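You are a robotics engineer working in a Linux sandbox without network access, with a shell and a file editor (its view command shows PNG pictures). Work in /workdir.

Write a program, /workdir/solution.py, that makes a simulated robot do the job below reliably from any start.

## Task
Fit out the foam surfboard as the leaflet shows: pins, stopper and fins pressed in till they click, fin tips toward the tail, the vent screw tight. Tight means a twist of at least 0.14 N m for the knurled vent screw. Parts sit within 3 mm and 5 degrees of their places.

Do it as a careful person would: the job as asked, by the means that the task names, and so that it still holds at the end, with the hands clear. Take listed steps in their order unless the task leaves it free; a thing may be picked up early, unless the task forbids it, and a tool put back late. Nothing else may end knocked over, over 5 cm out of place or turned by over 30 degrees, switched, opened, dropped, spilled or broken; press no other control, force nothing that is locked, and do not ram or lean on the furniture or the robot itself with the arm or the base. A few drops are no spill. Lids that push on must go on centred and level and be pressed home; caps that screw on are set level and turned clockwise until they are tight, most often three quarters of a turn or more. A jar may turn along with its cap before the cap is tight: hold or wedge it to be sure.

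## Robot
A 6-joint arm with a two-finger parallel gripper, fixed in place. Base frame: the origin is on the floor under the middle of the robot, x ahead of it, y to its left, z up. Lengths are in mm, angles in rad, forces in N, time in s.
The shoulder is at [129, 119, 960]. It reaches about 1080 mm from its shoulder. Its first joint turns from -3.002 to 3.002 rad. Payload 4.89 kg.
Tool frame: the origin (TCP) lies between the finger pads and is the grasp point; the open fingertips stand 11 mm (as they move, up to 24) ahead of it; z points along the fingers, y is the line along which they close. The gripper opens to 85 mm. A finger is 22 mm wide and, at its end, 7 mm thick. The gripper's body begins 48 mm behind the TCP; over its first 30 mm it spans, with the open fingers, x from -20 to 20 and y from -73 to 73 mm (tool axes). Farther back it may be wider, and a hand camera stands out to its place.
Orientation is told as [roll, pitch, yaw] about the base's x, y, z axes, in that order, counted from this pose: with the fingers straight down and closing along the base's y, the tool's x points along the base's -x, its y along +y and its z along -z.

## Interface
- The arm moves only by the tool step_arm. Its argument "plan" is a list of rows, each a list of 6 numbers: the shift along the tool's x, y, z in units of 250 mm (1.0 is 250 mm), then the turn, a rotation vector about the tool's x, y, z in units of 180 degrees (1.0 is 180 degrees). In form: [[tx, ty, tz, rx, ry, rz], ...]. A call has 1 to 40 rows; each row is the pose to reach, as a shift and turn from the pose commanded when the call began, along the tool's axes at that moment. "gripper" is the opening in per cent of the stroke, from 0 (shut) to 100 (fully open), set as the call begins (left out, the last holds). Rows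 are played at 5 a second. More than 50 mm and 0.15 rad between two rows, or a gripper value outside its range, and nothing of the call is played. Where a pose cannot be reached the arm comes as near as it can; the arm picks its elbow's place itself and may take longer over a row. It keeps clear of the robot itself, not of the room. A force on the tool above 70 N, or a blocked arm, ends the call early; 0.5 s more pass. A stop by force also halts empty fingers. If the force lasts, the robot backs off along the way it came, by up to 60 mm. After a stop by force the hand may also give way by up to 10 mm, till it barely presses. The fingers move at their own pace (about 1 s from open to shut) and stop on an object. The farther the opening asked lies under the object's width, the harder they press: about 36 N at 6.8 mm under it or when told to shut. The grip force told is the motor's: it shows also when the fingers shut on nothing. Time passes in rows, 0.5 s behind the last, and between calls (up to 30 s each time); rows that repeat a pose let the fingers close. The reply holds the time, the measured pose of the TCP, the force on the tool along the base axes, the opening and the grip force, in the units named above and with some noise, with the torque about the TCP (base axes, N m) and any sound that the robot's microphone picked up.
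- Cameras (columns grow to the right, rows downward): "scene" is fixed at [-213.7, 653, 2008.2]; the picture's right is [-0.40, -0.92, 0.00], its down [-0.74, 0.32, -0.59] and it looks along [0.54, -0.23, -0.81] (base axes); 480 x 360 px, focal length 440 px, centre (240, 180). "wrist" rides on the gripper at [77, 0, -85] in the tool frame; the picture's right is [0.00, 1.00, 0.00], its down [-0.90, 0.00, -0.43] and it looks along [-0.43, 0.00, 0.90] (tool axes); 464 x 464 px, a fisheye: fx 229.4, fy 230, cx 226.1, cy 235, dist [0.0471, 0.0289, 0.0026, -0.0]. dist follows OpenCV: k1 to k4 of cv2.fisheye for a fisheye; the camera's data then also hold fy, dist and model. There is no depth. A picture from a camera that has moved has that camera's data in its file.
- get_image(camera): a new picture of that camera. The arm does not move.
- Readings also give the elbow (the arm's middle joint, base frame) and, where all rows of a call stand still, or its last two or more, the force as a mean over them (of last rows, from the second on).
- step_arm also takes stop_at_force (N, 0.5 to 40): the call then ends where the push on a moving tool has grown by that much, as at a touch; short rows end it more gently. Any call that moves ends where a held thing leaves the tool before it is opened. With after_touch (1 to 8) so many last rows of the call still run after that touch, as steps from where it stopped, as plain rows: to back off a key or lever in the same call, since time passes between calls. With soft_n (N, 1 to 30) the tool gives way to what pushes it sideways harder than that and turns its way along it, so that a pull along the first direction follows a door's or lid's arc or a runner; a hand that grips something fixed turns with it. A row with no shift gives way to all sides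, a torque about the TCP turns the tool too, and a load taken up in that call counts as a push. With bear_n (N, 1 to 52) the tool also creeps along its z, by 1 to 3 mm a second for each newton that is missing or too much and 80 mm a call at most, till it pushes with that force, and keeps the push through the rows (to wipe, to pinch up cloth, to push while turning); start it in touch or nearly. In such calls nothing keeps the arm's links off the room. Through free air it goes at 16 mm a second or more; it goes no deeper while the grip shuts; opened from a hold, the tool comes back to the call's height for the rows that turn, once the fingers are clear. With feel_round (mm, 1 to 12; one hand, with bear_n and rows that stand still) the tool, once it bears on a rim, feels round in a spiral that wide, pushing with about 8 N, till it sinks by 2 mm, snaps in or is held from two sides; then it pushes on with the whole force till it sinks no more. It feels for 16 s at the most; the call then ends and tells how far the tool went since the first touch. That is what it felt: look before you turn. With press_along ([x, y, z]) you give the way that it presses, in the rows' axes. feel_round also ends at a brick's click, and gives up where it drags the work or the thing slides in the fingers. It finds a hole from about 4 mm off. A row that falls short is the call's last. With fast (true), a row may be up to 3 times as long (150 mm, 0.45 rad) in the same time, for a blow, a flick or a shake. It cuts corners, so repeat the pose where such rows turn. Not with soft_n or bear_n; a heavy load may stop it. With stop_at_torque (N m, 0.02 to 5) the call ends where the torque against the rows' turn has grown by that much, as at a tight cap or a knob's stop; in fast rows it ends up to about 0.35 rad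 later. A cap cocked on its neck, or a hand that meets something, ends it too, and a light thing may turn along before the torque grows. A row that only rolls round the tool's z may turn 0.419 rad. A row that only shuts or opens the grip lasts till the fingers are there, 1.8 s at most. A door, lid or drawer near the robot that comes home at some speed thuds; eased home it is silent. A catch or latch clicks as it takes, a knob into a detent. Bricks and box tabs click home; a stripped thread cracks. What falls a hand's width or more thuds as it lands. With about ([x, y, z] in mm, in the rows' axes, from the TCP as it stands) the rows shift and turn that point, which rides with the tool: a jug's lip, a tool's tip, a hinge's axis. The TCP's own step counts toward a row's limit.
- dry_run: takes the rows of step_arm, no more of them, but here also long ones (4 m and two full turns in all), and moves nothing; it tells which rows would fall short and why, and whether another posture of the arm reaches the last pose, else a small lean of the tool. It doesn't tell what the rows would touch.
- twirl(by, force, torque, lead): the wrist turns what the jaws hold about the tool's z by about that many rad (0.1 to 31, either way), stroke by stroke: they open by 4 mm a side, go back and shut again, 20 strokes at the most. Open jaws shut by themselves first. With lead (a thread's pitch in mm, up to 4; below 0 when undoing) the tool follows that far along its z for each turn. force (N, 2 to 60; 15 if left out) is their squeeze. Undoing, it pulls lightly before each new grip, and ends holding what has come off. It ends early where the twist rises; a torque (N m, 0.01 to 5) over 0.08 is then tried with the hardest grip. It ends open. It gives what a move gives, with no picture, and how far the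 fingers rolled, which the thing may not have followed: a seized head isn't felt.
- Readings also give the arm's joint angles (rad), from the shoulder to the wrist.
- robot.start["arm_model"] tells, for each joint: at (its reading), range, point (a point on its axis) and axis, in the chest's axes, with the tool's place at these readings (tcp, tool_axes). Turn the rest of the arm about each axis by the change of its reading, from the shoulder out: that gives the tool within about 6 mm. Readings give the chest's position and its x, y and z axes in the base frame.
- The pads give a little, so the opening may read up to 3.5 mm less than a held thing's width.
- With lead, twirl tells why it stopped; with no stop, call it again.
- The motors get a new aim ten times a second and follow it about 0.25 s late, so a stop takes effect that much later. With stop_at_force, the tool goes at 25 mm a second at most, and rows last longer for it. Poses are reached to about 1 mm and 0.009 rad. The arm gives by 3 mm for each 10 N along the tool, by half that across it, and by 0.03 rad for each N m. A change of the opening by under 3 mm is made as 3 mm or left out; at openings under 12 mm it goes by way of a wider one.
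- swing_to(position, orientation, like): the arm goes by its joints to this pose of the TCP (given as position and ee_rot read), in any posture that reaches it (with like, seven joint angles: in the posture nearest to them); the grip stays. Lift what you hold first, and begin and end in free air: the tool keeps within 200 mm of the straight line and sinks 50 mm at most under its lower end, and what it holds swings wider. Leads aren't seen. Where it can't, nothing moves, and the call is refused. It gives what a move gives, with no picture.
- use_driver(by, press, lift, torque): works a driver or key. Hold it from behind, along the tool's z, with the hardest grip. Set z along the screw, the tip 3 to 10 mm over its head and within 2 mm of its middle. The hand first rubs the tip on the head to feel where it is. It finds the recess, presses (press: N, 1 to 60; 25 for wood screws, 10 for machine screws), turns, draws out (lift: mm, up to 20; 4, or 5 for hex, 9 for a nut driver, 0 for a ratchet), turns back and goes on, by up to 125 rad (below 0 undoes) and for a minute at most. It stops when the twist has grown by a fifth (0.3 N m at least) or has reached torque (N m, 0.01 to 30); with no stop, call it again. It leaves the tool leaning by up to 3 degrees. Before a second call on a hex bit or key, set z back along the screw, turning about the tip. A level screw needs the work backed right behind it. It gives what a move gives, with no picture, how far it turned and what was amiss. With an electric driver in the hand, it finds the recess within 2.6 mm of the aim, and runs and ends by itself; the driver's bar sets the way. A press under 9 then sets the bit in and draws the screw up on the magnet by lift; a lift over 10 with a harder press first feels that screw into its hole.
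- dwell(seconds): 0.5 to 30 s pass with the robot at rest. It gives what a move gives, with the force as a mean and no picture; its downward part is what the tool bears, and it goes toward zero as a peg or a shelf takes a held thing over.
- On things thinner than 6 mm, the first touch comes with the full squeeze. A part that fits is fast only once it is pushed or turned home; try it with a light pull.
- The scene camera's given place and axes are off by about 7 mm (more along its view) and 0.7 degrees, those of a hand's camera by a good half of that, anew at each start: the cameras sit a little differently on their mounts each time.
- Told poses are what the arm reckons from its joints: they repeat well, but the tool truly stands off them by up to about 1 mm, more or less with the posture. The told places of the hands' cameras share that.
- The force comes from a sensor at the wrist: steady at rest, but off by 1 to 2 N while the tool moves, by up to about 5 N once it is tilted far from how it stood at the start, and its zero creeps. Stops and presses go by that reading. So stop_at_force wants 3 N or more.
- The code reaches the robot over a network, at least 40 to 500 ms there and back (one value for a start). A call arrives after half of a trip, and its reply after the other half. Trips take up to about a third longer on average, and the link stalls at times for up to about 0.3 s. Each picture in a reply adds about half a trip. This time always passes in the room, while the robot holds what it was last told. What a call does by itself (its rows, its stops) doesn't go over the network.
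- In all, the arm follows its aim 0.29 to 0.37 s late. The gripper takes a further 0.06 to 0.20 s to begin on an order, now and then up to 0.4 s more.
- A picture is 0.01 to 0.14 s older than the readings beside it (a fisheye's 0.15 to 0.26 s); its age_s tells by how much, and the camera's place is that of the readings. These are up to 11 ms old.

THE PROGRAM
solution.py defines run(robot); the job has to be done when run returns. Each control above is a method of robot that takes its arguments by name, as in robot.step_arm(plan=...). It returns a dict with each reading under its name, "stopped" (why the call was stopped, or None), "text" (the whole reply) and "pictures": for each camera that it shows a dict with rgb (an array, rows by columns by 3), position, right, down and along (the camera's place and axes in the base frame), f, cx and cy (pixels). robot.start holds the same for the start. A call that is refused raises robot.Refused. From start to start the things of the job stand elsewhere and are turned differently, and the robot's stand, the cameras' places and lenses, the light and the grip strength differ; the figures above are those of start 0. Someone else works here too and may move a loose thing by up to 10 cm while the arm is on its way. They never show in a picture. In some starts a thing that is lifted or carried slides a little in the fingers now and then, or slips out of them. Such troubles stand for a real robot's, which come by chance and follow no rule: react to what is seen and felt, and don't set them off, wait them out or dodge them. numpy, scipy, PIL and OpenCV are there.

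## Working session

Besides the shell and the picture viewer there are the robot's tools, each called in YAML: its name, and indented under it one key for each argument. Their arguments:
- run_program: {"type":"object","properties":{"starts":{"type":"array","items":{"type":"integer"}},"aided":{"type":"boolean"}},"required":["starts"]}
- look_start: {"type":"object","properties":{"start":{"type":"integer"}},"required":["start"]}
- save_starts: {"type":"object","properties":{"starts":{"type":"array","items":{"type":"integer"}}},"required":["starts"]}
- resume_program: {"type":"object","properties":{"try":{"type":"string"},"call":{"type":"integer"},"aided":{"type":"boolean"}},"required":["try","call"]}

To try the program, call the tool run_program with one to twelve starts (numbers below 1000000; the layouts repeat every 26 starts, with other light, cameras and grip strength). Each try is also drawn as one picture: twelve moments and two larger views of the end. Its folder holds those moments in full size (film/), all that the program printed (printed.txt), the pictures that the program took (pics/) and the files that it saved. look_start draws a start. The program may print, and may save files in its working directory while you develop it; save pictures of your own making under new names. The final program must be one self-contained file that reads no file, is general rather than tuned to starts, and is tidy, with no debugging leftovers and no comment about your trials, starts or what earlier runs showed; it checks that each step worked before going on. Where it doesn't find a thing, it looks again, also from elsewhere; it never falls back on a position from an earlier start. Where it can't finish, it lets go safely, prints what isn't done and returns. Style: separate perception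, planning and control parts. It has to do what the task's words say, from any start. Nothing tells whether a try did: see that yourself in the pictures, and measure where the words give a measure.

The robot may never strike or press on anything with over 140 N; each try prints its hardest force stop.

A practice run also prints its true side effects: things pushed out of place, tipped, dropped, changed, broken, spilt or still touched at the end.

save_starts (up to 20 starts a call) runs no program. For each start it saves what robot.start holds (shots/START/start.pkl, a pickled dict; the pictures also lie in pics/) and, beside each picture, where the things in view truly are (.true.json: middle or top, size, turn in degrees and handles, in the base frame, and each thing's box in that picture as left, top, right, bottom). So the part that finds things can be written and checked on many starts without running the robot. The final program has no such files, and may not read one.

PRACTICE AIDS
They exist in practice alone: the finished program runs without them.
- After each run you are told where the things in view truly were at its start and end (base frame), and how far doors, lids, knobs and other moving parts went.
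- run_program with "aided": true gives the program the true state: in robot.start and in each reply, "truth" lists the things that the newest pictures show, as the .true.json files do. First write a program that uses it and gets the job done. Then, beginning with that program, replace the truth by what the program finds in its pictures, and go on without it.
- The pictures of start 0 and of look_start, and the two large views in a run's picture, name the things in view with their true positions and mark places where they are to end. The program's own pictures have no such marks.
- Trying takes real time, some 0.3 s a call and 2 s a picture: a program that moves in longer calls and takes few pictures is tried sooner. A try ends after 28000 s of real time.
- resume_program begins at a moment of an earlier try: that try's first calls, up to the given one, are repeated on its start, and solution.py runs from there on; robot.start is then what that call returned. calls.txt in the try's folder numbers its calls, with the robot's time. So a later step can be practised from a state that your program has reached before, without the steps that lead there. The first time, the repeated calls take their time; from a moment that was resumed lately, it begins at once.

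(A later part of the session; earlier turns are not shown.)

```bash
cd /workdir && cat src/6_planning.py
```

```text
# =============================================================================
# Planning
# =============================================================================

STEEPEST = 1.27     # how far the tool may lean from the vertical
# Where on the pads a part may be held: how far to the side, and how far from their tips.
PAD_SPOTS = [(0, 8), (0, 5), (-6, 8), (6, 8), (-6, 4), (6, 4), (-9, 9), (9, 9), (0, 3),
             (-9, 3), (9, 3), (-6, 1), (6, 1)]


def upright(position, yaw=0.0):
    """A tool pose with the fingers straight down."""
    return pose(position, turn(Z * yaw) @ DOWN)


def tool_yaw(tool):
    """The turn about the vertical that, with the smallest tilt after it, gives a tool's pose."""
    x, y = tool[:3, 0], tool[:3, 1]
    return math.atan2(-x[1] - y[0], y[1] - x[0])


def aimed(target, away, yaw, tilt):
    """A tool pose `away` mm from a target that it points at, tilted by a rotation vector."""
    rotation = turn(tilt) @ turn(Z * yaw) @ DOWN
    return pose(np.asarray(target) - away * rotation[:, 2], rotation)


class Linkage:
    """Where the arm's wrist stands for a pose of the tool, and whether it gets there."""

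    def __init__(self, model, chest):
        points, axes = np.array(model["point"]) + chest, np.array(model["axis"])
        tcp, side = np.array(model["tcp"]) + chest, axes[1]
        self.hub = points[0]
        self.offset = (tcp - points[0]) @ side
        self.length = (tcp - points[5]) @ axes[6]
        self.stub = (points[5] - tcp) @ axes[5]
        self.span = np.linalg.norm(np.cross(np.diff(points[[1, 3, 4]], axis=0), side), axis=1).sum()
        self.roll_limit = model["range"][-1][1]

    def wrist(self, tools):
        """The three wrist joints' centres and the last joint's angle, for an array of poses."""
        along = tools[..., :3, 2]
        last = tools[..., :3, 3] - self.length * along
        out = last - self.hub
        radius = np.maximum(np.hypot(out[..., 0], out[..., 1]), abs(self.offset) + 1)
        azimuth = np.arctan2(out[..., 1], out[..., 0]) - np.arcsin(self.offset / radius)
        side = np.stack([-np.sin(azimuth), np.cos(azimuth), np.zeros_like(azimuth)], axis=-1)
        back = unit(np.cross(side, along))
        middle = last + self.stub * back
        across = tools[..., :3, 0]
        roll = np.arctan2((np.cross(back, across) * along).sum(axis=-1), (back * across).sum(axis=-1))
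        return np.stack([last, middle, middle - self.offset * side], axis=-2), roll

    def stretch(self, tools):
        """How far the two long links must reach."""
        return np.linalg.norm(self.wrist(tools)[0][..., 2, :] - self.hub, axis=-1)

    def reaches(self, tools):
        stretch, roll = self.stretch(tools), self.wrist(tools)[1]
        return (stretch < self.span - 3) & (stretch > 200) & (np.abs(roll) < self.roll_limit - 0.08)

    def drawn_in(self, tool):
        """The pose, moved toward the robot as far as is needed to reach it."""
        inward = unit((self.hub - tool[:3, 3]) * (1, 1, 0))
        while self.stretch(tool) > self.span - 6 and np.hypot(*(self.hub - tool[:3, 3])[:2]) > 300:
            tool = shifted(tool, 3 * inward)
        return tool

    def line(self, start, end, step, turn_step=0.13):
        """Poses on a straight way, turning the way round that the last joint allows."""
        tilts = [turn_vector(swing(-Z, tool[:3, 2])) for tool in (start, end)]
        yaws = [tool_yaw(start), tool_yaw(end)]
        rolls = self.wrist(np.array([start, end]))[1]
        spin = wrap(yaws[1] - yaws[0] + rolls[1] - rolls[0]) - (rolls[1] - rolls[0])
        angle = abs(spin) + np.linalg.norm(tilts[1] - tilts[0])
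        count = max(1, math.ceil(distance(start, end) / step), math.ceil(angle / turn_step))
        return [pose((1 - share) * start[:3, 3] + share * end[:3, 3],
                     turn((1 - share) * tilts[0] + share * tilts[1]) @ turn(Z * (yaws[0] + share * spin)) @ DOWN)
                for share in np.arange(1, count + 1) / count]


@dataclass
class Grasp:
    """A way to take hold of a part."""
    start: np.ndarray   # the part's pose
    hold: np.ndarray    # the tool's pose in the part's frame
    width: float
    cost: float = 0.0
    loose: bool = False
    run_in: float = 0.0     # over this length the hand comes in along its fingers, not from above

    @property
    def tool(self):
        return self.start @ self.hold

    @property
    def opening(self):
        return opening_for(self.width)


@dataclass
class Move:
    """A grasp, and the pose to leave the part in."""
    manner: str         # "fit", "stick" (loosely into a hole), "lay" (on the deck) or "drag"
    grasp: Grasp
    goal: np.ndarray


def opening_for(width):
    return min(width + 13, FULL_OPENING)


def grasps_of(part):
    """Every grasp with the jaws closing about level, the plainest first."""
    kind, frame = part.kind, part.pose
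    if kind.form == "plug" and abs(frame[2, 2]) < 0.999:
        level = unit(np.cross(Z, frame[:3, 2]))
        frame = pose(frame[:3, 3], np.column_stack([np.cross(level, frame[:3, 2]), level, frame[:3, 2]]))
    rolls = (0, -0.1, 0.1, -0.2, 0.2) if kind.form == "box" and part.stands else (0,)
    angles = list(itertools.product(np.arange(-7, 8) * 0.17, rolls))
    tilts = Rotation.from_euler("YX", angles).as_matrix()
    grasps = []
    for start, grip, sign in itertools.product(kind.alike(frame), kind.grips, (1, -1)):
        axis, up = sign * unit(np.array(grip.axis, float)), start[2, :3]
        mirrored = sign < 0 and kind.symmetry > 1 and not axis[2]
        steep = abs(axis @ up) > (0.05 if kind.form == "plug" else 0.5)
        if mirrored or steep or np.dot(grip.point, up) < -7.5:
            continue
        down = unit(axis * (axis @ up) - up)
        for (pitch, roll), rotation in zip(angles, np.column_stack([np.cross(axis, down), axis, down]) @ tilts):
            for rank, (side, depth) in enumerate(PAD_SPOTS):
                hold = pose(grip.point + rotation @ (side, 0, depth - fingertip(grip.width)), rotation)
                cost = grip.cost + pitch ** 2 + 3 * abs(roll) + rank / 20 + abs(tool_yaw(start @ hold)) / 8
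                grasps.append(Grasp(start, hold, grip.width, cost, grip.loose))
    return sorted(grasps, key=lambda grasp: grasp.cost)


class Planner:
    """Knows what stands where, and finds grasps and routes that keep clear of it."""

    ROOMY = 20.0
    RISES = (0, 10, 22, 36, 52, 70, 95, 125)

    def __init__(self, linkage):
        self.linkage, self.parts = linkage, []
        self.bench, self.floors, self.unseen = None, [], []

    def learn_bench(self):
        """Infer the bench, the tray and the rack from the parts that stand on them."""
        self.bench = min(place(part.pose, part.kind.corners)[:, 2].min() for part in self.parts)
        self.floors = [block((-900, -900, self.bench - 99), (900, 900, self.bench))]
        for form, rim in (("plug", (20, 20, 0)), ("fin", (8, 18, 0))):
            group = [part for part in self.parts if part.kind.form == form]
            feet = np.vstack([place(part.pose, part.kind.corners[np.abs(part.kind.corners[:, 2]) < 1])
                              for part in group])
            top = np.median([part.position[2] for part in group]) - 0.5
            self.floors.append(block((*(feet.min(axis=0) - rim)[:2], self.bench - 9),
                                     (*(feet.max(axis=0) + rim)[:2], top)))
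            for part in group:
                part.home = part.pose
        for side in (-1, 1):
            # The bench beyond the parts has not been looked at; behind the tray the leaflet leans back.
            tray = [part.position[0] for part in self.parts if part.kind.form == "plug" and part.position[1] * side > 0]
            front = max(tray) + 72 if tray else 350
            self.unseen.append(Solid([(x, side * y, self.bench + z) for y in (215, 900)
                                      for z in (0, 280) for x in (front + 0.35 * z, 900)]))

    def solids(self, skip=None):
        """Everything that can hide a part."""
        return [BOARD] + [solid for part in self.parts if part is not skip and not part.held for solid in part.solids]

    def obstacles(self, skip=None, wary=0.0):
        """Solids, each with the room that is to be left round it; `wary` is that round the unseen."""
        loose = [(solid, 0.0 if lean(part.pose) < 0.05 and abs(part.position[2]) < 2 else 1.5)
                 for part in self.parts if part is not skip and not part.held for solid in part.solids]
        return loose + [(solid, 0.0) for solid in [BOARD] + self.floors] + [(solid, wary) for solid in self.unseen]

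    def room(self, balls, radii, obstacles):
        """The smallest gap between each set of balls and the obstacles, up to ROOMY."""
        gaps = np.full(len(balls), self.ROOMY)
        reach = radii[:, None] + self.ROOMY
        lows, highs = balls - reach, balls + reach
        lowest, highest = lows.min(axis=1), highs.max(axis=1)
        for solid, margin in obstacles:
            low, high = solid.bounds
            sets = np.flatnonzero(((highest > low) & (lowest < high)).all(axis=1))
            which, ball = np.nonzero(((highs[sets] > low) & (lows[sets] < high)).all(axis=2))
            np.minimum.at(gaps, sets[which], solid.gap(balls[sets[which], ball]) - radii[ball] - margin)
        return gaps

    def hand_room(self, tools, opening, obstacles, load=None):
        """The room round the hand, the wrist and a load (given in the tool's frame)."""
        tools = np.array(tools)
        points, radii = hand_balls(round(opening))
        if load is not None:
            points = np.vstack([points, place(load.pose, load.kind.skin)])
        balls = points @ tools[:, :3, :3].transpose(0, 2, 1) + tools[:, None, :3, 3]
        radii = np.r_[radii, np.zeros(len(points) - len(radii)), 62, 62, 62]
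        return self.room(np.hstack([balls, self.linkage.wrist(tools)[0]]), radii, obstacles)

    def part_room(self, kind, poses, obstacles):
        return self.room(np.array([place(frame, kind.skin) for frame in poses]), np.zeros(len(kind.skin)), obstacles)

    def accessible(self, tools, opening, obstacles, margin=0.8, run_in=0):
        """The indices of those tool poses that can be come down to from above.

        The last `run_in` mm of the way are along the fingers.
        """
        tools = np.array(tools)
        for first in range(0, len(tools), 48):
            batch = np.arange(first, min(first + 48, len(tools)))
            batch = batch[self.linkage.reaches(tools[batch])]
            for rise in self.RISES:
                if len(batch):
                    back = min(rise, run_in)
                    raised = [shifted(tool, Z * (rise - back) - tool[:3, 2] * back) for tool in tools[batch]]
                    batch = batch[self.hand_room(raised, opening, obstacles) > margin + min(rise / 5, 2)]
            yield from batch

    def route(self, start, goal, opening, load=None):
        """Waypoints up, across and down again; None if there is no way.

        The way is no higher than it must be, and a load goes round what it would have to be lifted far over.
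        """
        obstacles = self.obstacles(wary=-12)

        def room(first, second):
            return self.hand_room([first] + self.linkage.line(first, second, 10), opening, obstacles, load).min()

        snug = min(3, *self.hand_room([start, goal], opening, obstacles, load)) - 1.5
        lowest = max(start[2, 3], goal[2, 3])
        options = [(rise, None) for rise in np.arange(0, 340 - min(lowest, 250), 8)]
        if load is not None:
            options += [(rise, turn(Z * k * math.pi / 4) @ X * 170) for rise in range(0, 40, 8) for k in range(8)]
        for rise, detour in sorted(options, key=lambda option: option[0] + 40 * (option[1] is not None)):
            way = [self.linkage.drawn_in(shifted(tool, Z * (lowest + rise - tool[2, 3]))) for tool in (start, goal)]
            if detour is not None:
                way.insert(1, shifted(way[1], detour))
                if not self.linkage.reaches(way[1]):
                    continue
            if (all(room(*leg) > 10 for leg in zip(way, way[1:]))
                    and min(room(start, way[0]), room(way[-1], goal)) > snug):
                return way + [goal]
        return None

    def way_out(self, tool, opening):
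        """Where to draw the open hand to from a part that it has let go of."""
        back = -tool[:3, 2]
        obstacles = [(solid, 0.0) for solid, _ in self.obstacles()]
        ways = [[shifted(tool, direction * length) for length in range(4, 60, 5)]
                for direction in (Z, back, unit(back * (1, 1, 0.2)))]
        rooms = [self.hand_room(way, opening, obstacles).min() for way in ways]
        return self.linkage.drawn_in(ways[np.minimum(rooms, 1.5).argmax()][-1])

    def vantage(self, eye, opening):
        """An upright pose of the tool with the camera at `eye`, or as near to it as there is room for."""
        shifts = sorted(lattice((-60, 0, 0), (0, 0, 285), 15).reshape(-1, 3), key=np.linalg.norm)
        tools = np.array([self.linkage.drawn_in(upright(eye + shift - DOWN @ CAMERA)) for shift in shifts])
        usable = self.linkage.reaches(tools) & (self.hand_room(tools, opening, self.obstacles()) > 12)
        return tools[usable.argmax() if usable.any() else -1]

    # ---- choosing what to do with a part ------------------------------------

    def liftable(self, kind, frame, obstacles, margin=2):
        lifted = [shifted(frame, Z * rise) for rise in range(round(kind.depth) + 4, 110, 10)]
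        return self.part_room(kind, lifted, obstacles).min() > margin

    def open_grasps(self, part, grasps, run_in=0):
        """Those of the grasps that the hand has room for, width by width."""
        obstacles = self.obstacles(skip=part) + [(solid, 0.0) for solid in part.solids]
        for width in dict.fromkeys(grasp.width for grasp in grasps):
            same = [grasp for grasp in grasps if grasp.width == width]
            tools = [grasp.tool for grasp in same]
            for index in self.accessible(tools, opening_for(width), obstacles, run_in=run_in):
                yield replace(same[index], run_in=run_in)

    def fitting_move(self, part, seat):
        """Take an upright part from straight above, if it can be lifted and put in like that."""
        kind, obstacles = part.kind, self.obstacles(skip=part)
        if not part.stands or not self.liftable(kind, part.pose, obstacles):
            return None
        holds = [pose((grip.point[0], 0, kind.tips + fingertip(kind.width)), DOWN)
                 for grip in kind.grips if grip.cost < 0.3 and not grip.loose]
        grasps = [Grasp(start, hold, kind.width) for start in kind.alike(part.pose) for hold in holds
                  if kind.form == "fin" or abs(tool_yaw(start @ hold)) < 2.2]
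        grasps.sort(key=lambda grasp: abs(tool_yaw(grasp.tool)) + abs(grasp.hold[0, 3]) / 100)
        for grasp in self.open_grasps(part, grasps):
            goals = sorted(kind.alike(seat.pose), key=lambda goal: abs(tool_yaw(goal @ grasp.hold)))
            tools = [shifted(goal @ grasp.hold, Z * 6) for goal in goals]
            for index in self.accessible(tools, grasp.opening, obstacles):
                return Move("fit", grasp, goals[index])
        return None

    def dragging_move(self, part):
        """Slide a part that is hemmed in along the bench, to where the hand has room."""
        kind, obstacles = part.kind, self.obstacles(skip=part)
        beside = [(solid, margin) for solid, margin in obstacles if solid is not self.floors[0]]
        if place(part.pose, kind.corners)[:, 2].min() > self.bench + 5:
            return None
        grasps = grasps_of(part)
        grasps = [grasp for run_in in (0, 52)
                  for grasp in itertools.islice(self.open_grasps(part, grasps, run_in), 16)]
        rearmost = min(DECK[0][0] + 60, part.position[0] - 1)
        shifts = sorted(lattice((-140, -140, 0), (140, 140, 0), 10).reshape(-1, 3), key=np.linalg.norm)
        shifts = [shift for shift in shifts[1:] if part.position[0] + shift[0] > rearmost]
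        if kind is BOX and part.stands:
            above = upright(part.position + Z * (kind.tips + fingertip(kind.width)), wrap(2 * heading(part.pose)) / 2)
            tools = [shifted(above, shift) for shift in shifts]
            shifts = [shifts[index] for index in self.accessible(tools, opening_for(kind.width), obstacles, 5)]
        snug = min(3, self.part_room(kind, [part.pose], beside)[0] - 1)
        for shift in shifts[:200]:
            way = [shift * share + 2 * Z for share in np.linspace(0, 1, 14)]
            if (self.part_room(kind, [shifted(part.pose, step) for step in way], beside).min() < snug
                    or not self.liftable(kind, shifted(part.pose, shift), beside, 6)):
                continue
            for grasp in grasps:
                tools = np.array([shifted(grasp.tool, step) for step in way])
                if (self.linkage.reaches(tools).all() and self.hand_room(tools, grasp.width, obstacles).min() > 1
                        and list(self.accessible(tools[-1:], grasp.opening, obstacles))):
                    return Move("drag", grasp, shifted(grasp.start, shift))
        return None

    def turning_move(self, part, manner, goals, height=0.0):
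        """Take a part with the hand leaning one way, and let it go at a goal leaning the other."""
        obstacles, grasps = self.obstacles(skip=part), grasps_of(part)
        if not goals or not grasps or not self.liftable(part.kind, part.pose, obstacles):
            return None
        ends = np.array([shifted(goal, Z * height) for goal in goals])

        def slants(grasp):
            return np.arccos(np.clip(-ends[:, 2, :3] @ grasp.hold[:3, 2], -1, 1))

        grasps = [grasp for grasp in grasps
                  if slants(grasp).min() < STEEPEST and not (grasp.loose and manner == "stick")]
        grasps.sort(key=lambda grasp: grasp.cost + slants(grasp).min() ** 2)
        for grasp in self.open_grasps(part, grasps):
            tools, slant = ends @ grasp.hold, slants(grasp)
            order = np.argsort(slant ** 2 + np.abs(self.linkage.wrist(tools)[1]) / 8)
            order = order[slant[order] < STEEPEST]
            for index in self.accessible(tools[order], grasp.opening, obstacles):
                return Move(manner, grasp, goals[order[index]])
        return None

    def sticking_move(self, part, seat):
        """Stand a fallen plug or fin loosely in a hole that takes it: best in its own seat."""
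        kind = part.kind
        if kind is BOX:
            return None
        holes = [seat.pose, part.home]
        if kind is VENT:
            holes = [part.home, pose((*LEASH_RING, 0))]     # the thread bars its own hole
        elif kind.form == "fin":
            holes[1:1] = [pose((*spot, FLANGE)) for spot in POCKETS.values()]
        others = [other.pose for other in self.parts if other is not part and other.kind is not BOX]
        holes = [hole for hole in holes if hole is not None and all(distance(hole, other) > 12 for other in others)]
        moves = (self.turning_move(part, "stick", kind.alike(hole), kind.depth - 9) for hole in holes)
        return next(filter(None, moves), None)

    def laying_move(self, part):
        """Put a part down on a clear spot of the deck, as near to upright as it can be turned."""
        kind = part.kind
        others = [(solid, 0.0) for solid in self.solids(skip=part)[1:]]
        for tilt, fall in kind.lays:
            goals = []
            for spot, sign, step in itertools.product(FLAT_SPOTS, (1, -1), range(12)):
                rotation = turn(Z * step * math.pi / 6) @ turn(sign * tilt)
                middle = rotation @ Z * kind.height / 2
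                goals.append(pose((*(spot - middle[:2]), fall - (kind.corners @ rotation[2]).min()), rotation))
            clear = self.part_room(kind, [shifted(goal, -Z * fall) for goal in goals], others) > 15
            move = self.turning_move(part, "lay", list(itertools.compress(goals, clear)))
            if move:
                return move
        return None

    def next_move(self, part, seat):
        """What to do with a part to bring it nearer to its seat; None if nothing can be done."""
        if part.stands:
            return (self.fitting_move(part, seat) or self.dragging_move(part)
                    or self.sticking_move(part, seat) or self.laying_move(part))
        return self.sticking_move(part, seat) or self.laying_move(part) or self.dragging_move(part)
```

```bash
cd /workdir && cat src/7_control.py
```

```text
# =============================================================================
# Control
# =============================================================================

GIVE = 0.3      # how far the arm yields to a push along the tool, in mm per N
TIGHT = 0.3     # the twist for the vent screw in N m: twice the least that counts as tight


class Mishap(Exception):
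    """A step went wrong in a way that another attempt may mend."""


class Lost(Mishap):
    """A part is not where it was thought to be."""


class Arm:
    """The robot's calls, with poses given in a frame of the caller's choice."""

    def __init__(self, robot):
        self.robot = robot
        self.frame = np.eye(4)
        self.camera = Camera(robot.start["pictures"]["wrist"])
        self.linkage = Linkage(robot.start["arm_model"], np.array(robot.start["chest position"]))
        self.reply = robot.start
        self.sounds = ""

    def change_frame(self, frame):
        """Work from now on in a frame that is given in the present one."""
        self.frame = self.frame @ frame
        self.linkage.hub = place(inverse(frame), self.linkage.hub)

    @property
    def tool(self):
        rotation = Rotation.from_euler("xyz", self.reply["ee_rot"]).as_matrix() @ DOWN
        return inverse(self.frame) @ pose(self.reply["position"], rotation)

    @property
    def opening(self):
        return float(np.clip(self.reply["gripper_width"], 0, FULL_OPENING))

    @property
    def force(self):
        return np.array(self.reply["wrist_force"]) @ self.frame[:3, :3]

    def note(self, reply):
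        """Take in a call's reply. Gives why the call stopped, or None."""
        self.reply = reply
        self.sounds += " ".join(line for line in reply["text"].splitlines() if "heard" in line)
        stopped = reply["stopped"]
        if stopped and "left the tool" in stopped:
            raise Lost("the part slipped out of the fingers")
        return stopped

    def play(self, steps, opening=None, **options):
        """One call through poses that are given in the tool's frame."""
        plan = [[*(step[:3, 3] / 250).tolist(), *(turn_vector(step[:3, :3]) / math.pi).tolist()]
                for step in steps]
        if opening is not None:
            options["gripper"] = float(np.clip(100 * opening / FULL_OPENING, 0, 100))
        return self.note(self.robot.step_arm(plan=plan, **options))

    def follow(self, tools, opening=None, **options):
        for first in range(0, len(tools), 24):
            stopped = self.play([inverse(self.tool) @ tool for tool in tools[first:first + 24]], opening, **options)
            if stopped:
                return stopped
        return None

    def go(self, tool, step=40.0, opening=None):
        """Move through free air."""
        stopped = self.follow(self.linkage.line(self.tool, tool, step), opening)
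        if stopped or distance(self.tool, tool) > 15:
            raise Mishap(f"the arm was stopped on its way ({stopped})")

    def creep(self, tool, limit):
        """Move slowly till the push grows by `limit`. Gives whether it did."""
        return self.follow(self.linkage.line(self.tool, tool, 4, 0.04), stop_at_force=limit) is not None

    def bear(self, force, rows, **options):
        """Push straight down with a given force."""
        self.play([np.eye(4)] * rows, bear_n=force, press_along=(-self.tool[2, :3]).tolist(), **options)

    def ease(self, force):
        """Take back the give of the arm after a push, so that it bears no more."""
        self.play([pose(self.tool[2, :3] * GIVE * force)])

    def grip(self, opening):
        self.play([np.eye(4)], opening)

    def twirl(self, **options):
        return self.note(self.robot.twirl(**options))

    def look(self):
        """A picture, taken once the arm has come to rest."""
        self.note(self.robot.dwell(seconds=0.5))
        picture = self.robot.get_image(camera="wrist")["pictures"]["wrist"]
        return View(self.camera, picture, self.frame, self.tool, self.opening)


class Hand:
    """Moves about the work, and takes, carries and fits one part at a time."""

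    OFFSETS = sorted(lattice((-3, -3, 0), (3, 3, 0), 1.5).reshape(-1, 3), key=np.linalg.norm)

    def __init__(self, arm, planner):
        self.arm, self.planner = arm, planner
        self.part = None    # the part in the fingers
        self.load = None    # the same, with its pose in the tool's frame
        self.skews = []     # how far to the side the camera has seen held parts that were centred

    def travel(self, goal, opening=None):
        """Go to a pose by a route that keeps clear."""
        arm = self.arm
        route = self.planner.route(arm.tool, goal, max(opening or 0, arm.opening), self.load)
        if route is None:
            raise Mishap("there is no clear route")
        for leg, waypoint in enumerate(route):
            wanted = opening if leg == 1 else None
            if wanted or distance(arm.tool, waypoint) > 1.5 or np.abs(arm.tool - waypoint)[:3, :3].max() > 0.02:
                arm.go(waypoint, 40 if self.load is None else 25, wanted)

    def peek(self, eye):
        """A view from about the given place."""
        self.travel(self.planner.vantage(eye, self.arm.opening))
        return self.arm.look()

    # ---- taking and leaving ---------------------------------------------------

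    def take(self, part, grasp, views):
        """Close the fingers on a part, after a last look at it."""
        arm, kind, others = self.arm, part.kind, self.planner.solids(skip=part)
        part.pose, tool = grasp.start, grasp.tool
        back = -tool[:3, 2] if grasp.run_in else Z
        tips = place(tool, Z * fingertip(grasp.opening))[2] - 11 * math.hypot(*tool[:2, 2])
        away = grasp.run_in or 14 + np.clip(part.exposed[:, 2].max() - tips, 0, 70)
        self.travel(arm.linkage.drawn_in(shifted(tool, back * away)), grasp.opening)
        last = arm.look()
        if fit_part(part, [last], slack_of(kind, 1, 1e-3, 0.01), others, (3, 2)).quality < 0.4:
            raise Lost(f"the {kind.name} was moved")
        part.pose = fit_part(part, views + [last], slack_of(kind, 2, 1e-3, 0.02), others, (3, 2, 2)).pose
        tool = part.pose @ grasp.hold
        if not arm.creep(shifted(tool, back * 8), 6):
            arm.creep(tool, 6)
        if distance(arm.tool, tool) > 3.5:
            raise Lost(f"the fingers met something beside the {kind.name}")
        offset = inverse(arm.tool) @ tool
        arm.grip(0)
        if not (10 if grasp.loose else grasp.width - 5) < arm.opening < grasp.width + 8:
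            raise Lost(f"the fingers did not close on the {kind.name}")
        in_pads = pose(offset[:3, 3] * (1, 0, 1), turn(turn_vector(offset[:3, :3]) * Y))
        in_pads[1, 3] = np.median(self.skews or [0])
        self.part, self.load = part, Part(kind, in_pads @ inverse(grasp.hold), held=True)
        part.held = True

    @property
    def held_pose(self):
        return self.arm.tool @ self.load.pose

    def tool_for(self, frame):
        """The tool's pose that puts the held part at a given pose."""
        return frame @ inverse(self.load.pose)

    def pads(self):
        """A frame between the pads, with y along their closing and z as near to up as can be."""
        tool = self.arm.tool
        side = tool[:3, 1]
        ahead = unit(np.cross(side, Z))
        return pose(place(tool, Z * (fingertip(self.arm.opening) - 8)), np.column_stack([ahead, side, np.cross(ahead, side)]))

    def check_hold(self):
        """Look at the held part, and take account of any slide in the fingers."""
        view, kind = self.arm.look(), self.load.kind
        held = Part(kind, self.held_pose, held=True)
        firm = fit_part(held, [view], (0.3, 0.5, 0.5, 0.005, 0.005, 0.005), axes=self.pads())
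        loose = fit_part(held, [view], (0.5, 0.5, 4.0, 0.02, 0.05, 0.01), axes=self.pads())
        self.held_fits = (view, held, firm, loose)
        slid = np.abs(place(loose.pose, kind.corners) - place(firm.pose, kind.corners)).max() > 1.5
        fit = loose if slid and loose.quality > firm.quality - 0.03 else firm
        if fit.quality > 0.45:
            self.load.pose = inverse(view.tool) @ fit.pose
            if kind.form != "fin":
                self.skews.append(place(self.load.pose, Z * kind.height / 2)[1])

    def leave_at(self, frame):
        """From now on the held part counts as standing at a pose."""
        if self.load is not None:
            self.part.pose, self.part.held = frame, False
        self.part = self.load = None

    def let_go(self):
        """Open the fingers and draw them clear."""
        arm = self.arm
        if self.load is not None:
            self.leave_at(self.held_pose)
        arm.grip(opening_for(arm.opening))
        arm.go(self.planner.way_out(arm.tool, arm.opening), 12)

    def make_safe(self):
        """Set down whatever is still held, and draw back."""
        arm = self.arm
        with suppress(Lost):
            if self.load is not None and arm.opening > 3:
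                arm.creep(shifted(arm.tool, -Z * (self.held_pose[2, 3] - self.planner.bench)), 4)
        with suppress(Mishap):
            self.let_go()

    # ---- moving a held part -------------------------------------------------

    def drag(self, goal):
        start = self.held_pose
        self.arm.go(self.tool_for(shifted(start, Z * 2)))
        self.arm.go(self.tool_for(shifted(goal, Z * 2)), 10)
        self.arm.creep(self.tool_for(shifted(goal, -Z)), 4)

    def carry(self, goal):
        """Lift the held part out of its place and bring it to a pose."""
        if self.arm.creep(shifted(self.arm.tool, Z * (self.load.kind.depth + 6)), 15):
            raise Mishap(f"the {self.load.kind.name} is caught")
        self.travel(self.tool_for(goal))

    def lay(self, goal):
        self.carry(shifted(goal, Z * 12))
        self.arm.creep(self.tool_for(goal), 4)

    def stick(self, hole):
        self.carry(shifted(hole, Z * (self.load.kind.depth + 14)))
        self.check_hold()
        self.enter(hole)

    def bring(self, seat):
        """Carry the held part to its seat and start it into the opening."""
        kind = self.load.kind
        if kind.form == "fin":
            self.carry(shifted(seat, Z * (kind.depth + 22)))
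            self.stand_fin(seat)
            return
        self.carry(shifted(seat, (12, 0, kind.depth + 16)))
        self.check_hold()
        if kind is VENT:
            self.touch_down(seat)
            self.arm.bear(4, 5)
        else:
            self.enter(seat)

    def depth_in(self, hole):
        """How deep the held part's lower end is in an opening; `hole` is its pose when fully in."""
        return hole[2, 3] + self.load.kind.depth - self.held_pose[2, 3]

    def touch_down(self, hole, offset=0 * Y):
        """Lower the held part toward an opening till it is well in or meets something."""
        arm = self.arm
        mouth = self.tool_for(shifted(hole, offset + Z * self.load.kind.depth))
        arm.go(shifted(mouth, Z * 12), 10)
        if not arm.creep(shifted(mouth, Z * 4), 4):
            arm.creep(shifted(mouth, -Z * 9), 4)
        return self.depth_in(hole)

    def enter(self, hole):
        """Get the held part into an opening, feeling for it if need be."""
        arm, kind = self.arm, self.load.kind
        for offset in self.OFFSETS[:5 if kind.form == "plug" else 21]:
            if self.touch_down(hole, offset) > 5:
                return
            arm.bear(8, 6, **({"feel_round": 5} if kind.form == "plug" else {}))
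            arm.ease(8)
            if self.depth_in(hole) > 4:
                return
            arm.go(shifted(arm.tool, Z * 8))
            self.check_hold()
        raise Mishap(f"the {kind.name} does not go in")

    def stand_fin(self, seat):
        """Set a fin's tab on its slot. The camera sees it only edge on, so a slide is told by touch."""
        depth = self.touch_down(seat)
        if depth < -2:
            # It hangs lower than it was taken, and then it also droops toward its heavy tail.
            pads = pose(self.pads()[:3, 3])
            slide = pose(Z * (depth + 1.3), turn(self.held_pose[:3, 1] * -0.035))
            self.load.pose = inverse(self.arm.tool) @ pads @ slide @ inverse(pads) @ self.held_pose
            self.touch_down(seat)

    # ---- making a held part fast --------------------------------------------

    def fasten(self, seat):
        """Take a part that has been started into its seat the rest of the way."""
        kind = self.load.kind
        if kind is BOX:
            self.lower()
        elif kind is VENT:
            self.screw(seat)
        elif kind.form == "fin" and self.depth_in(seat) < 4:
            self.work_in(seat)
        else:
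            self.press(seat)
        self.leave_at(seat)

    def lower(self):
        """Let a box down into its pocket till the fingertips nearly meet the deck."""
        arm = self.arm
        arm.creep(shifted(arm.tool, Z * (1 + fingertip(arm.opening) - arm.tool[2, 3])), 6)

    def clicks(self, force):
        self.arm.sounds = ""
        self.arm.bear(force, 13)
        self.arm.ease(force)
        return "snap" in self.arm.sounds or "click" in self.arm.sounds

    def withstands_pull(self):
        self.arm.ease(16)
        pull = -self.arm.force[2]
        self.arm.ease(-8)
        return pull > 5

    def press(self, seat):
        """Push a part that stands in its seat down till it clicks."""
        if self.clicks(24) or self.clicks(32):
            return
        if self.depth_in(seat) < self.load.kind.depth - 3 or not self.withstands_pull():
            raise Mishap(f"the {self.load.kind.name} did not click")

    def work_in(self, seat):
        """Press a fin whose tab rests on the mouth of its slot, trying to either side if it will not sink."""
        for aside in (1.3, -1.3, 2.6, -2.6, None):
            before = self.depth_in(seat)
            if self.clicks(24):
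                return
            if self.depth_in(seat) - before > 3 or aside is None:
                raise Mishap(f"the {self.load.kind.name} went in aslant")
            self.arm.go(shifted(self.arm.tool, Z * 8))
            self.touch_down(seat, aside * Y)

    def screw(self, seat):
        """Turn the vent screw in till it is tight."""
        self.leave_at(seat)
        for _ in range(5):
            stopped = self.arm.twirl(by=12, force=15, torque=TIGHT, lead=1.75)
            if "torque asked" in self.arm.reply["text"]:
                return
            if stopped:
                break
        raise Mishap("the vent screw does not come tight")
```

```bash
cd /workdir && cat src/8_job.py
```

```text
# =============================================================================
# The job
# =============================================================================

class Unfinished(Exception):
    """The job cannot be carried on."""


class Scout:
    """Takes the camera to where things can be seen, and keeps the planner's picture of them true."""

    STRETCHES = [(60, -310), (60, 310), (60, 0), (330, 0), (60, 540), (60, -540), (330, 330)]

    def __init__(self, hand, kinds):
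        self.hand, self.arm, self.planner = hand, hand.arm, hand.planner
        self.kinds = kinds  # one entry for each part that the job needs
        self.lost = None    # the part that went missing last

    def view_from(self, tool):
        self.arm.go(self.arm.linkage.drawn_in(tool))
        return self.arm.look()

    # ---- finding the board --------------------------------------------------

    def lookouts(self):
        """Views from on high: from where the arm stands, then along arcs round the robot."""
        yield self.arm.look()
        hub, start = self.arm.linkage.hub, self.arm.tool[:3, 3]
        height = max(start[2], hub[2] + 170)
        self.arm.go(upright((*start[:2], height), heading(self.arm.tool @ pose(rotation=DOWN))))
        for radius, azimuths in ((520, (0, 0.6, -0.6)), (640, (-0.9, -0.3, 0.3, 0.9)),
                                 (520, (1.3, 0.6, 0, -0.6, -1.3))):
            for azimuth in azimuths:
                spot = hub + turn(Z * azimuth) @ (radius, 0, height - hub[2])
                yield self.view_from(upright(spot, azimuth))

    def find_board(self):
        arm = self.arm
        for view in self.lookouts():
            board = spot_board(view, np.arange(view.eye[2] - 620, view.eye[2] - 160, 12.0))
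            if board is None:
                continue
            over = board @ upright((90, 0, 210))
            arm.go(shifted(arm.tool, Z * max(0, over[2, 3] - arm.tool[2, 3])))
            board = spot_board(self.view_from(over), board[2, 3] + np.arange(-48, 49, 8.0))
            if board is not None and self.measure_board(board):
                return
        raise Unfinished("the board was not found")

    def measure_board(self, guess):
        """Look at the deck from several sides, and take up the board's frame if it fits."""
        arm = self.arm
        arm.change_frame(guess)
        views = [self.view_from(aimed(*stand)) for stand in (
            ((150, 0, 0), 130, 0, (0, 0, 0)),
            ((150, 110, 0), 70, 0, (0, 0, 0)),
            ((60, 30, 0), 110, 1.5, (0.3, 0, 0)),
            ((70, 0, 0), 110, 0, (0, -0.45, 0)),
            ((50, -20, 0), 70, 0, (0, 0, 0)),
            ((60, -30, 0), 110, -1.5, (-0.3, 0, 0)),
            ((150, -100, 0), 70, 0, (0, 0, 0)),
            ((110, 0, 0), 120, 0, (0, 0.35, 0)))]
        fit = calibrate(views)
        arm.go(arm.linkage.drawn_in(upright((60, 0, 200))))
        if fit is None:
            arm.change_frame(inverse(arm.frame))
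            return False
        arm.camera.white = deck_white(views)
        arm.camera.mount = fit[1]
        arm.change_frame(fit[0])
        return True

    # ---- finding the parts --------------------------------------------------

    def scan(self, x, y):
        """Four views of the stretch of bench or deck round a spot."""
        views = [self.hand.peek(np.array([x + dx, y + dy, 285.0]))
                 for dx, dy in ((0, -80), (0, 80), (-130, 80), (-130, -80))]
        return ColourVolume(views, np.array([x - 190, y - 170, -100]), (x + 150, y + 170, 60), 4, self.planner.solids())

    def missing(self):
        return Counter(self.kinds) - Counter(part.kind for part in self.planner.parts)

    def survey(self):
        """Find all the parts; they are laid out upright on both sides of the board."""
        parts = self.planner.parts
        volumes = [self.scan(*spot) for spot in self.STRETCHES[:2]]
        for kind, count in self.missing().items():
            parts += find_parts(volumes, kind, kind.rests[:1], parts, count)
        self.search()
        self.planner.learn_bench()

    def forget(self, part):
        self.planner.parts.remove(part)
        self.lost = part

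    def search(self):
        """Look for missing parts, however they lie: first where the last was lost, then farther off."""
        parts = self.planner.parts
        near = self.lost.position[:2] if self.lost else (30, 280)
        for spot in [near] + sorted(self.STRETCHES, key=lambda spot: math.dist(spot, near)):
            if not self.missing():
                return
            volume = self.scan(*spot)
            for kind, count in self.missing().items():
                for part in find_parts([volume], kind, kind.rests, parts, count + 2):
                    if self.missing()[kind]:
                        part.home = self.lost.home if self.lost else None
                        parts.append(part)
                        try:
                            self.examine(part)
                        except Lost:
                            parts.remove(part)
        if self.missing():
            raise Unfinished("not found: " + ", ".join(kind.name for kind in self.missing()))

    def close_views(self, part):
        """Two views of a part, one from each side."""
        aside = 95 if part.kind.form == "fin" else 70
        eyes = [part.middle + (-45, side * aside, 165) for side in (-1, 1)]
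        return [self.hand.peek(eye) for eye in sorted(eyes, key=lambda eye: math.dist(eye, self.arm.tool[:3, 3]))]

    def examine(self, part):
        """Measure a part's pose afresh. Gives the views that show it."""
        views = self.close_views(part)
        fit = fit_resting(part, views, self.planner.solids(skip=part))
        self.last_fit = fit
        if not fit.good:
            raise Lost(f"the {part.kind.name} is not where it was")
        part.pose = fit.pose
        return views

    def sits_right(self, part):
        """Whether the pictures show a part in the pose that it was put in."""
        slack = np.array([0.3, 0.3, 3, 1, 1, 1]) * slack_of(part.kind, 1, 0.01, 0.01)
        fit = fit_part(part, self.close_views(part), slack, self.planner.solids(skip=part))
        self.last_fit = fit
        off = np.abs(place(fit.pose, part.kind.corners) - place(part.pose, part.kind.corners)).max()
        return fit.quality > 0.45 and off < (4 if part.kind is PIN else 2.8)


class Fitter:
    """Carries out the leaflet's steps in their order, and checks each of them."""

    def __init__(self, robot):
        self.seats = leaflet()
        arm = Arm(robot)
        self.planner = Planner(arm.linkage)
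        self.hand = Hand(arm, self.planner)
        self.scout = Scout(self.hand, [seat.kind for seat in self.seats])

    def choose(self, seat):
        """The part to use next: one that has strayed comes first, one that is hemmed in last."""
        def rank(part):
            laid_out = part.stands and part.position[2] < -20
            hemmed_in = laid_out and self.planner.fitting_move(part, seat) is None
            return laid_out, hemmed_in, distance(part.pose, seat.pose)

        fitted = [other.part for other in self.seats]
        spare = sorted((part for part in self.planner.parts if part.kind is seat.kind and part not in fitted), key=rank)
        return next((part for part in spare[:-1] if self.planner.next_move(part, seat)), spare[-1])

    def advance(self, seat, part):
        """Bring a part one move nearer to being fast in its seat."""
        hand, kind = self.hand, part.kind
        views = self.scout.examine(part)
        move = self.planner.next_move(part, seat)
        if move is None:
            raise Unfinished(f"the {kind.name} lies where the fingers cannot take it")
        hand.take(part, move.grasp, views)
        if move.manner == "drag":
            hand.drag(move.goal)
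        elif move.manner == "lay":
            hand.lay(move.goal)
        elif move.manner == "stick":
            hand.stick(move.goal)
        else:
            if kind is BOX or not seat.holds(part):
                hand.bring(move.goal)
            hand.fasten(move.goal)
        hand.let_go()
        if move.manner == "fit":
            if not self.scout.sits_right(part):
                raise Mishap(f"the {kind.name} does not sit right")
            seat.part = part

    def fill(self, seat):
        """Fit a part to a seat, starting afresh from what is seen after each mishap."""
        for _ in range(14):
            part = None
            try:
                self.scout.search()
                part = self.choose(seat)
                self.advance(seat, part)
            except Mishap as mishap:
                print(f"{seat.name}: {mishap}")
                self.hand.make_safe()
                if isinstance(mishap, Lost) and part is not None:
                    self.scout.forget(part)
            if seat.part is not None:
                return
        raise Unfinished(f"the {seat.name} could not be fitted")

    def work(self):
        self.scout.find_board()
        self.scout.survey()
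        for seat in self.seats:
            self.fill(seat)
        self.hand.peek(np.array([0, 0, 320.0]))


def run(robot):
    fitter = Fitter(robot)
    try:
        fitter.work()
    except (Unfinished, Mishap, robot.Refused) as trouble:
        print(f"Stopped: {trouble}")
        if fitter.hand.load is not None:
            with suppress(robot.Refused):
                fitter.hand.make_safe()
    left = [seat.name for seat in fitter.seats if seat.part is None]
    print("Not done: " + ", ".join(left) if left else "The board is fitted out.")
```

```bash
cd /workdir && cat src/3_views.py src/4_board.py
```

```text
# =============================================================================
# Perception: pictures
# =============================================================================

FAR = 5000.0


def ramp(values, zero, one):
    return np.clip((values - zero) / (one - zero), 0, 1)


class Camera:
    """The wrist camera's lens, and what is learnt about its mount and its colours."""

    def __init__(self, picture):
        self.focal = np.array([picture["f"], picture.get("fy", picture["f"])])
        self.centre = np.array([picture["cx"], picture["cy"]])
        self.distortion = np.r_[np.asarray(picture["dist"], float)[::-1], 1.0]
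        self.size = np.array(picture["rgb"].shape[1::-1])
        self.mount = np.eye(4)
        self.white = np.full(3, 220, np.float32)

    def pixels(self, rays):
        radius = np.hypot(rays[..., 0], rays[..., 1]) + 1e-9
        angle = np.arctan2(radius, rays[..., 2])
        scale = angle * np.polyval(self.distortion, angle ** 2) / radius
        return rays[..., :2] * scale[..., None] * self.focal + self.centre

    def rays(self, pixels):
        flat = (pixels - self.centre) / self.focal
        radius = np.linalg.norm(flat, axis=-1, keepdims=True)
        angles = np.linspace(0, 1.5, 600)
        angle = np.interp(radius, angles * np.polyval(self.distortion, angles ** 2), angles)
        return np.concatenate([unit(flat) * np.sin(angle), np.cos(angle)], axis=-1)

    def covers(self, pixels):
        """Whether pixels lie in the picture and inside the fisheye's circle."""
        inside = ((pixels >= 3) & (pixels <= self.size - 4)).all(axis=-1)
        return inside & (np.linalg.norm(pixels - self.centre, axis=-1) < 0.55 * self.size[0])


class View:
    """One picture with the poses of the camera and the tool that took it."""

    def __init__(self, camera, picture, frame, tool, opening):
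        self.camera, self.tool, self.opening = camera, tool, opening
        self.rgb = picture["rgb"].astype(np.float32)
        axes = np.column_stack([picture["right"], picture["down"], picture["along"]])
        self.told = inverse(frame) @ pose(picture["position"], Rotation.from_matrix(axes).as_matrix())
        self.pose = self.told @ camera.mount
        self.maps = {}

    @property
    def eye(self):
        return self.pose[:3, 3]

    def project(self, points):
        return self.camera.pixels((points - self.eye) @ self.pose[:3, :3])

    def rays(self, pixels):
        return self.camera.rays(pixels) @ self.pose[:3, :3].T

    @cached_property
    def hand(self):
        return [solid.placed(self.tool) for solid in hand_solids(self.opening)]

    def depths(self, solids=()):
        """For each pixel, how far the view is free of the hand and of these solids."""
        width, height = self.camera.size
        pixels = lattice((1.5, 1.5), (width - 2.5, height - 2.5), 4).transpose(1, 0, 2)
        rays = self.rays(pixels)
        depth = np.where(self.camera.covers(pixels), FAR, 0)
        for solid, margin in [(s, 2.0) for s in self.hand] + [(s, 0.0) for s in solids]:
            depth = np.minimum(depth, solid.entry(self.eye, rays, margin))
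        return cv2.resize(depth.astype(np.float32), (width, height), interpolation=cv2.INTER_NEAREST)

    @cached_property
    def clear(self):
        """1 where the picture shows the room, 0 where it shows the hand or nothing."""
        return (self.depths() == FAR).astype(np.float32)

    def sees(self, pixels):
        return sample(self.clear, pixels) > 0.9

    def likeness(self, colour):
        if colour not in self.maps:
            white = self.camera.white
            balanced = np.minimum(cv2.GaussianBlur(self.rgb, (0, 0), 0.7) / white, 255 / white.max())
            self.maps[colour] = colour_likeness(balanced, colour).astype(np.float32)
        return self.maps[colour]


def sample(image, pixels):
    """The image's values at any array of pixel positions."""
    flat = pixels.reshape(-1, 2)
    count = len(flat)
    rows = np.zeros((count // 512 + 1, 512, 2), np.float32)
    rows.reshape(-1, 2)[:count] = flat
    values = cv2.remap(image, rows, None, cv2.INTER_LINEAR)
    return values.reshape(-1, *image.shape[2:])[:count].reshape(pixels.shape[:-1] + image.shape[2:])


def colour_likeness(rgb, colour):
    """From 0 to 1: how much each pixel looks like a part's colour; the deck is (1, 1, 1)."""
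    red, green, blue = np.moveaxis(np.log(rgb + 0.035), -1, 0)
    warm, yellow = red - green, green - blue
    if colour == "red":
        return ramp(warm - yellow, 0.15, 0.4) * ramp(warm, 0.25, 0.45)
    if colour == "brass":
        return (ramp(yellow - 1.5 * warm, 0.15, 0.35) * ramp(warm, -0.15, -0.03)
                * ramp(warm - 0.3 * yellow, 0.28, 0.15))
    if colour == "orange":
        return (ramp(warm - 0.33 * np.minimum(yellow, 0.8), 0.17, 0.28)
                * ramp(warm - yellow, 0.6, 0.35))
    if colour == "green":
        return ramp(warm, -0.03, -0.15) * ramp(yellow, 0.08, 0.22)
    if colour == "teal":
        return ramp(warm - 0.6 * yellow, -0.03, -0.14) * ramp(yellow, 0.42, 0.3) * ramp(yellow, -0.24, -0.14)
    return ramp(rgb.max(axis=-1), 0.62, 0.48) * ramp(warm + yellow, 0.38, 0.2) * ramp(warm, -0.25, -0.12)


# =============================================================================
# Perception: the board, and the camera's mount
# =============================================================================

def deck_pattern():
    """Points of the deck in and around its openings, and whether each is bare white."""
    around = [(math.cos(a), math.sin(a)) for a in np.arange(8) * math.pi / 4]
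    dark = [np.add(ring, np.multiply(way, 9)) for ring in (VENT_RING, LEASH_RING) for way in around]
    bare = [np.add(ring, np.multiply(way, 27)) for ring in (VENT_RING, LEASH_RING) for way in around]
    for spot, x in itertools.product(POCKETS.values(), (-42, -14, 14, 42)):
        dark += [np.add(spot, (x, y)) for y in (-7, 7)]
        bare += [np.add(spot, (x, y)) for y in (-20, 20)]
    bare += [(x, y) for x in (20, 80, 200) for y in (-60, 60)]
    points = np.column_stack([dark + bare, np.zeros(len(dark) + len(bare))])
    return points, np.arange(len(points)) >= len(dark)


def board_pose(numbers):
    return pose(numbers[:3], turn(Z * numbers[3]))


def spot_board(view, heights):
    """The board's pose from one picture, or None: its pattern is tried round each green spot."""
    points, bare = deck_pattern()
    blue = cv2.GaussianBlur(view.rgb[..., 2], (0, 0), 1.0)
    shade = np.minimum(blue / (cv2.dilate(blue, np.ones((31, 31))) + 1), 0.9)

    def match(spots):
        pixels = view.project(spots)
        weight = view.sees(pixels) + 1e-6
        weight /= weight.sum(axis=-1, keepdims=True)
        seen, meant = (v - (v * weight).sum(axis=-1, keepdims=True) for v in (sample(shade, pixels), bare))
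        spread = np.sqrt((weight * seen ** 2).sum(axis=-1) * (weight * meant ** 2).sum(axis=-1))
        share = (weight > 1e-4).mean(axis=-1)
        return (weight * seen * meant).sum(axis=-1) / (spread + 1e-3) * np.minimum(1, share / 0.8)

    count, _, stats, centres = cv2.connectedComponentsWithStats(
        (view.likeness("green") * view.clear > 0.5).astype(np.uint8))
    yaws = np.arange(240) * math.pi / 120
    turned = np.array([(points - (*LEASH_RING, 0)) @ turn(Z * yaw).T for yaw in yaws])
    best, found = 0.68, None
    for index in sorted(range(1, count), key=lambda i: -stats[i, cv2.CC_STAT_AREA])[:10]:
        ray = view.rays(centres[index])
        if stats[index, cv2.CC_STAT_AREA] < 15 or ray[2] > -0.4:
            continue
        rings = view.eye + np.outer((heights - view.eye[2]) / ray[2], ray)
        scores = match(rings[:, None, None] + turned)
        level, yaw = np.unravel_index(scores.argmax(), scores.shape)
        guess = np.r_[rings[level] - turn(Z * yaws[yaw]) @ (*LEASH_RING, 0), yaws[yaw]]
        fit = minimize(lambda numbers: -match(place(board_pose(numbers), points)), guess,
                       method="Nelder-Mead",
                       options={"initial_simplex": guess + np.eye(5, 4) * (4, 4, 8, 0.02), "maxfev": 150})
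        if -fit.fun > best:
            best, found = -fit.fun, board_pose(fit.x)
    return found


def find_circle(view, centre, radius, reach):
    """The pixel at the middle of a dark disc of the deck that lies near `centre`, or None."""
    blue, step = np.ascontiguousarray(view.rgb[..., 2]), 0.5
    half = round(1.5 * radius + 1)
    disc = np.linalg.norm(lattice((-half, -half), (half, half), step), axis=-1) > radius
    span = np.array([half + reach, half + reach, 0])
    patch = sample(blue, view.project(centre + lattice(-span, span, step)[:, :, 0]))
    scores = cv2.matchTemplate(patch, disc.astype(np.float32), cv2.TM_CCOEFF_NORMED)
    if scores.max() < 0.7:
        return None
    centre = centre + np.r_[np.array(np.unravel_index(scores.argmax(), scores.shape)) * step - reach, 0]
    angles = np.arange(32) * math.pi / 16
    spokes = np.column_stack([np.cos(angles), np.sin(angles), np.zeros(32)])
    radii = radius + np.arange(-25, 26) / 10
    terms = spokes + Z
    for _ in range(2):
        pixels = view.project(centre + spokes[:, None] * radii[:, None])
        if not view.sees(pixels).all():
            return None
        rise = ndimage.gaussian_filter1d(sample(blue, pixels), 5, axis=1, order=1, mode="nearest")
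        edges = radii[rise.argmax(axis=1)]
        fit = least_squares(lambda x: terms @ x - edges, (0, 0, radius), loss="soft_l1", f_scale=0.2)
        centre = centre + (*fit.x[:2], 0)
    return view.project(centre) if fit.fun.std() < 0.5 else None


def calibrate(views):
    """Fit the board's pose and the camera's mount to the deck's holes and rings.

    The views are in the frame of a rough guess at the board. Gives both poses,
    or None if too few circles agree.
    """
    circles = np.array(CIRCLES, float)
    centres = circles * (1, 1, 0)
    camera = views[0].camera
    looseness = np.array([50, 50, 50, 0.5, 8, 8, 8, 0.02, 0.02, 0.02])
    numbers = np.zeros(10)

    def mounted(numbers):
        for view in views:
            view.pose = nudged(view.told @ camera.mount, numbers[4:])
        return place(board_pose(numbers), centres)

    def misses(numbers):
        spots = mounted(numbers)
        shown = {view: view.project(spots) for view in views}
        errors = [shown[view][index] - pixel for view, index, pixel in sightings]
        return np.r_[np.ravel(errors), 0.3 * numbers / looseness]

    for reach in (18, 6, 3):
        spots = mounted(numbers)
        sightings = [(view, index, find_circle(view, spots[index], circles[index, 2], reach))
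                     for view in views for index in range(len(circles))]
        sightings = [sighting for sighting in sightings if sighting[2] is not None]
        if len(sightings) < 2.5 * len(views):
            return None
        for scale in (3.0, 0.4):
            fit = least_squares(misses, numbers, loss="cauchy", f_scale=scale, x_scale=looseness)
            numbers = fit.x
    if len(sightings) < 4 * len(views) or np.median(np.abs(fit.fun)) > 0.4:
        return None
    return board_pose(numbers), nudged(camera.mount, numbers[4:])


def deck_white(views):
    """The colour of the bare deck; its hue is taken where the picture is not burnt out."""
    points, bare = deck_pattern()
    colours = []
    for view in views:
        pixels = view.project(points[bare])
        colours.append(sample(view.rgb, pixels)[view.sees(pixels)])
    colours = np.vstack(colours)
    peaks = colours.max(axis=1)
    sound = colours[peaks <= max(245, np.percentile(peaks, 10))]
    return (np.median(sound / sound[:, 2:], axis=0) * np.median(colours[:, 2])).astype(np.float32)
```

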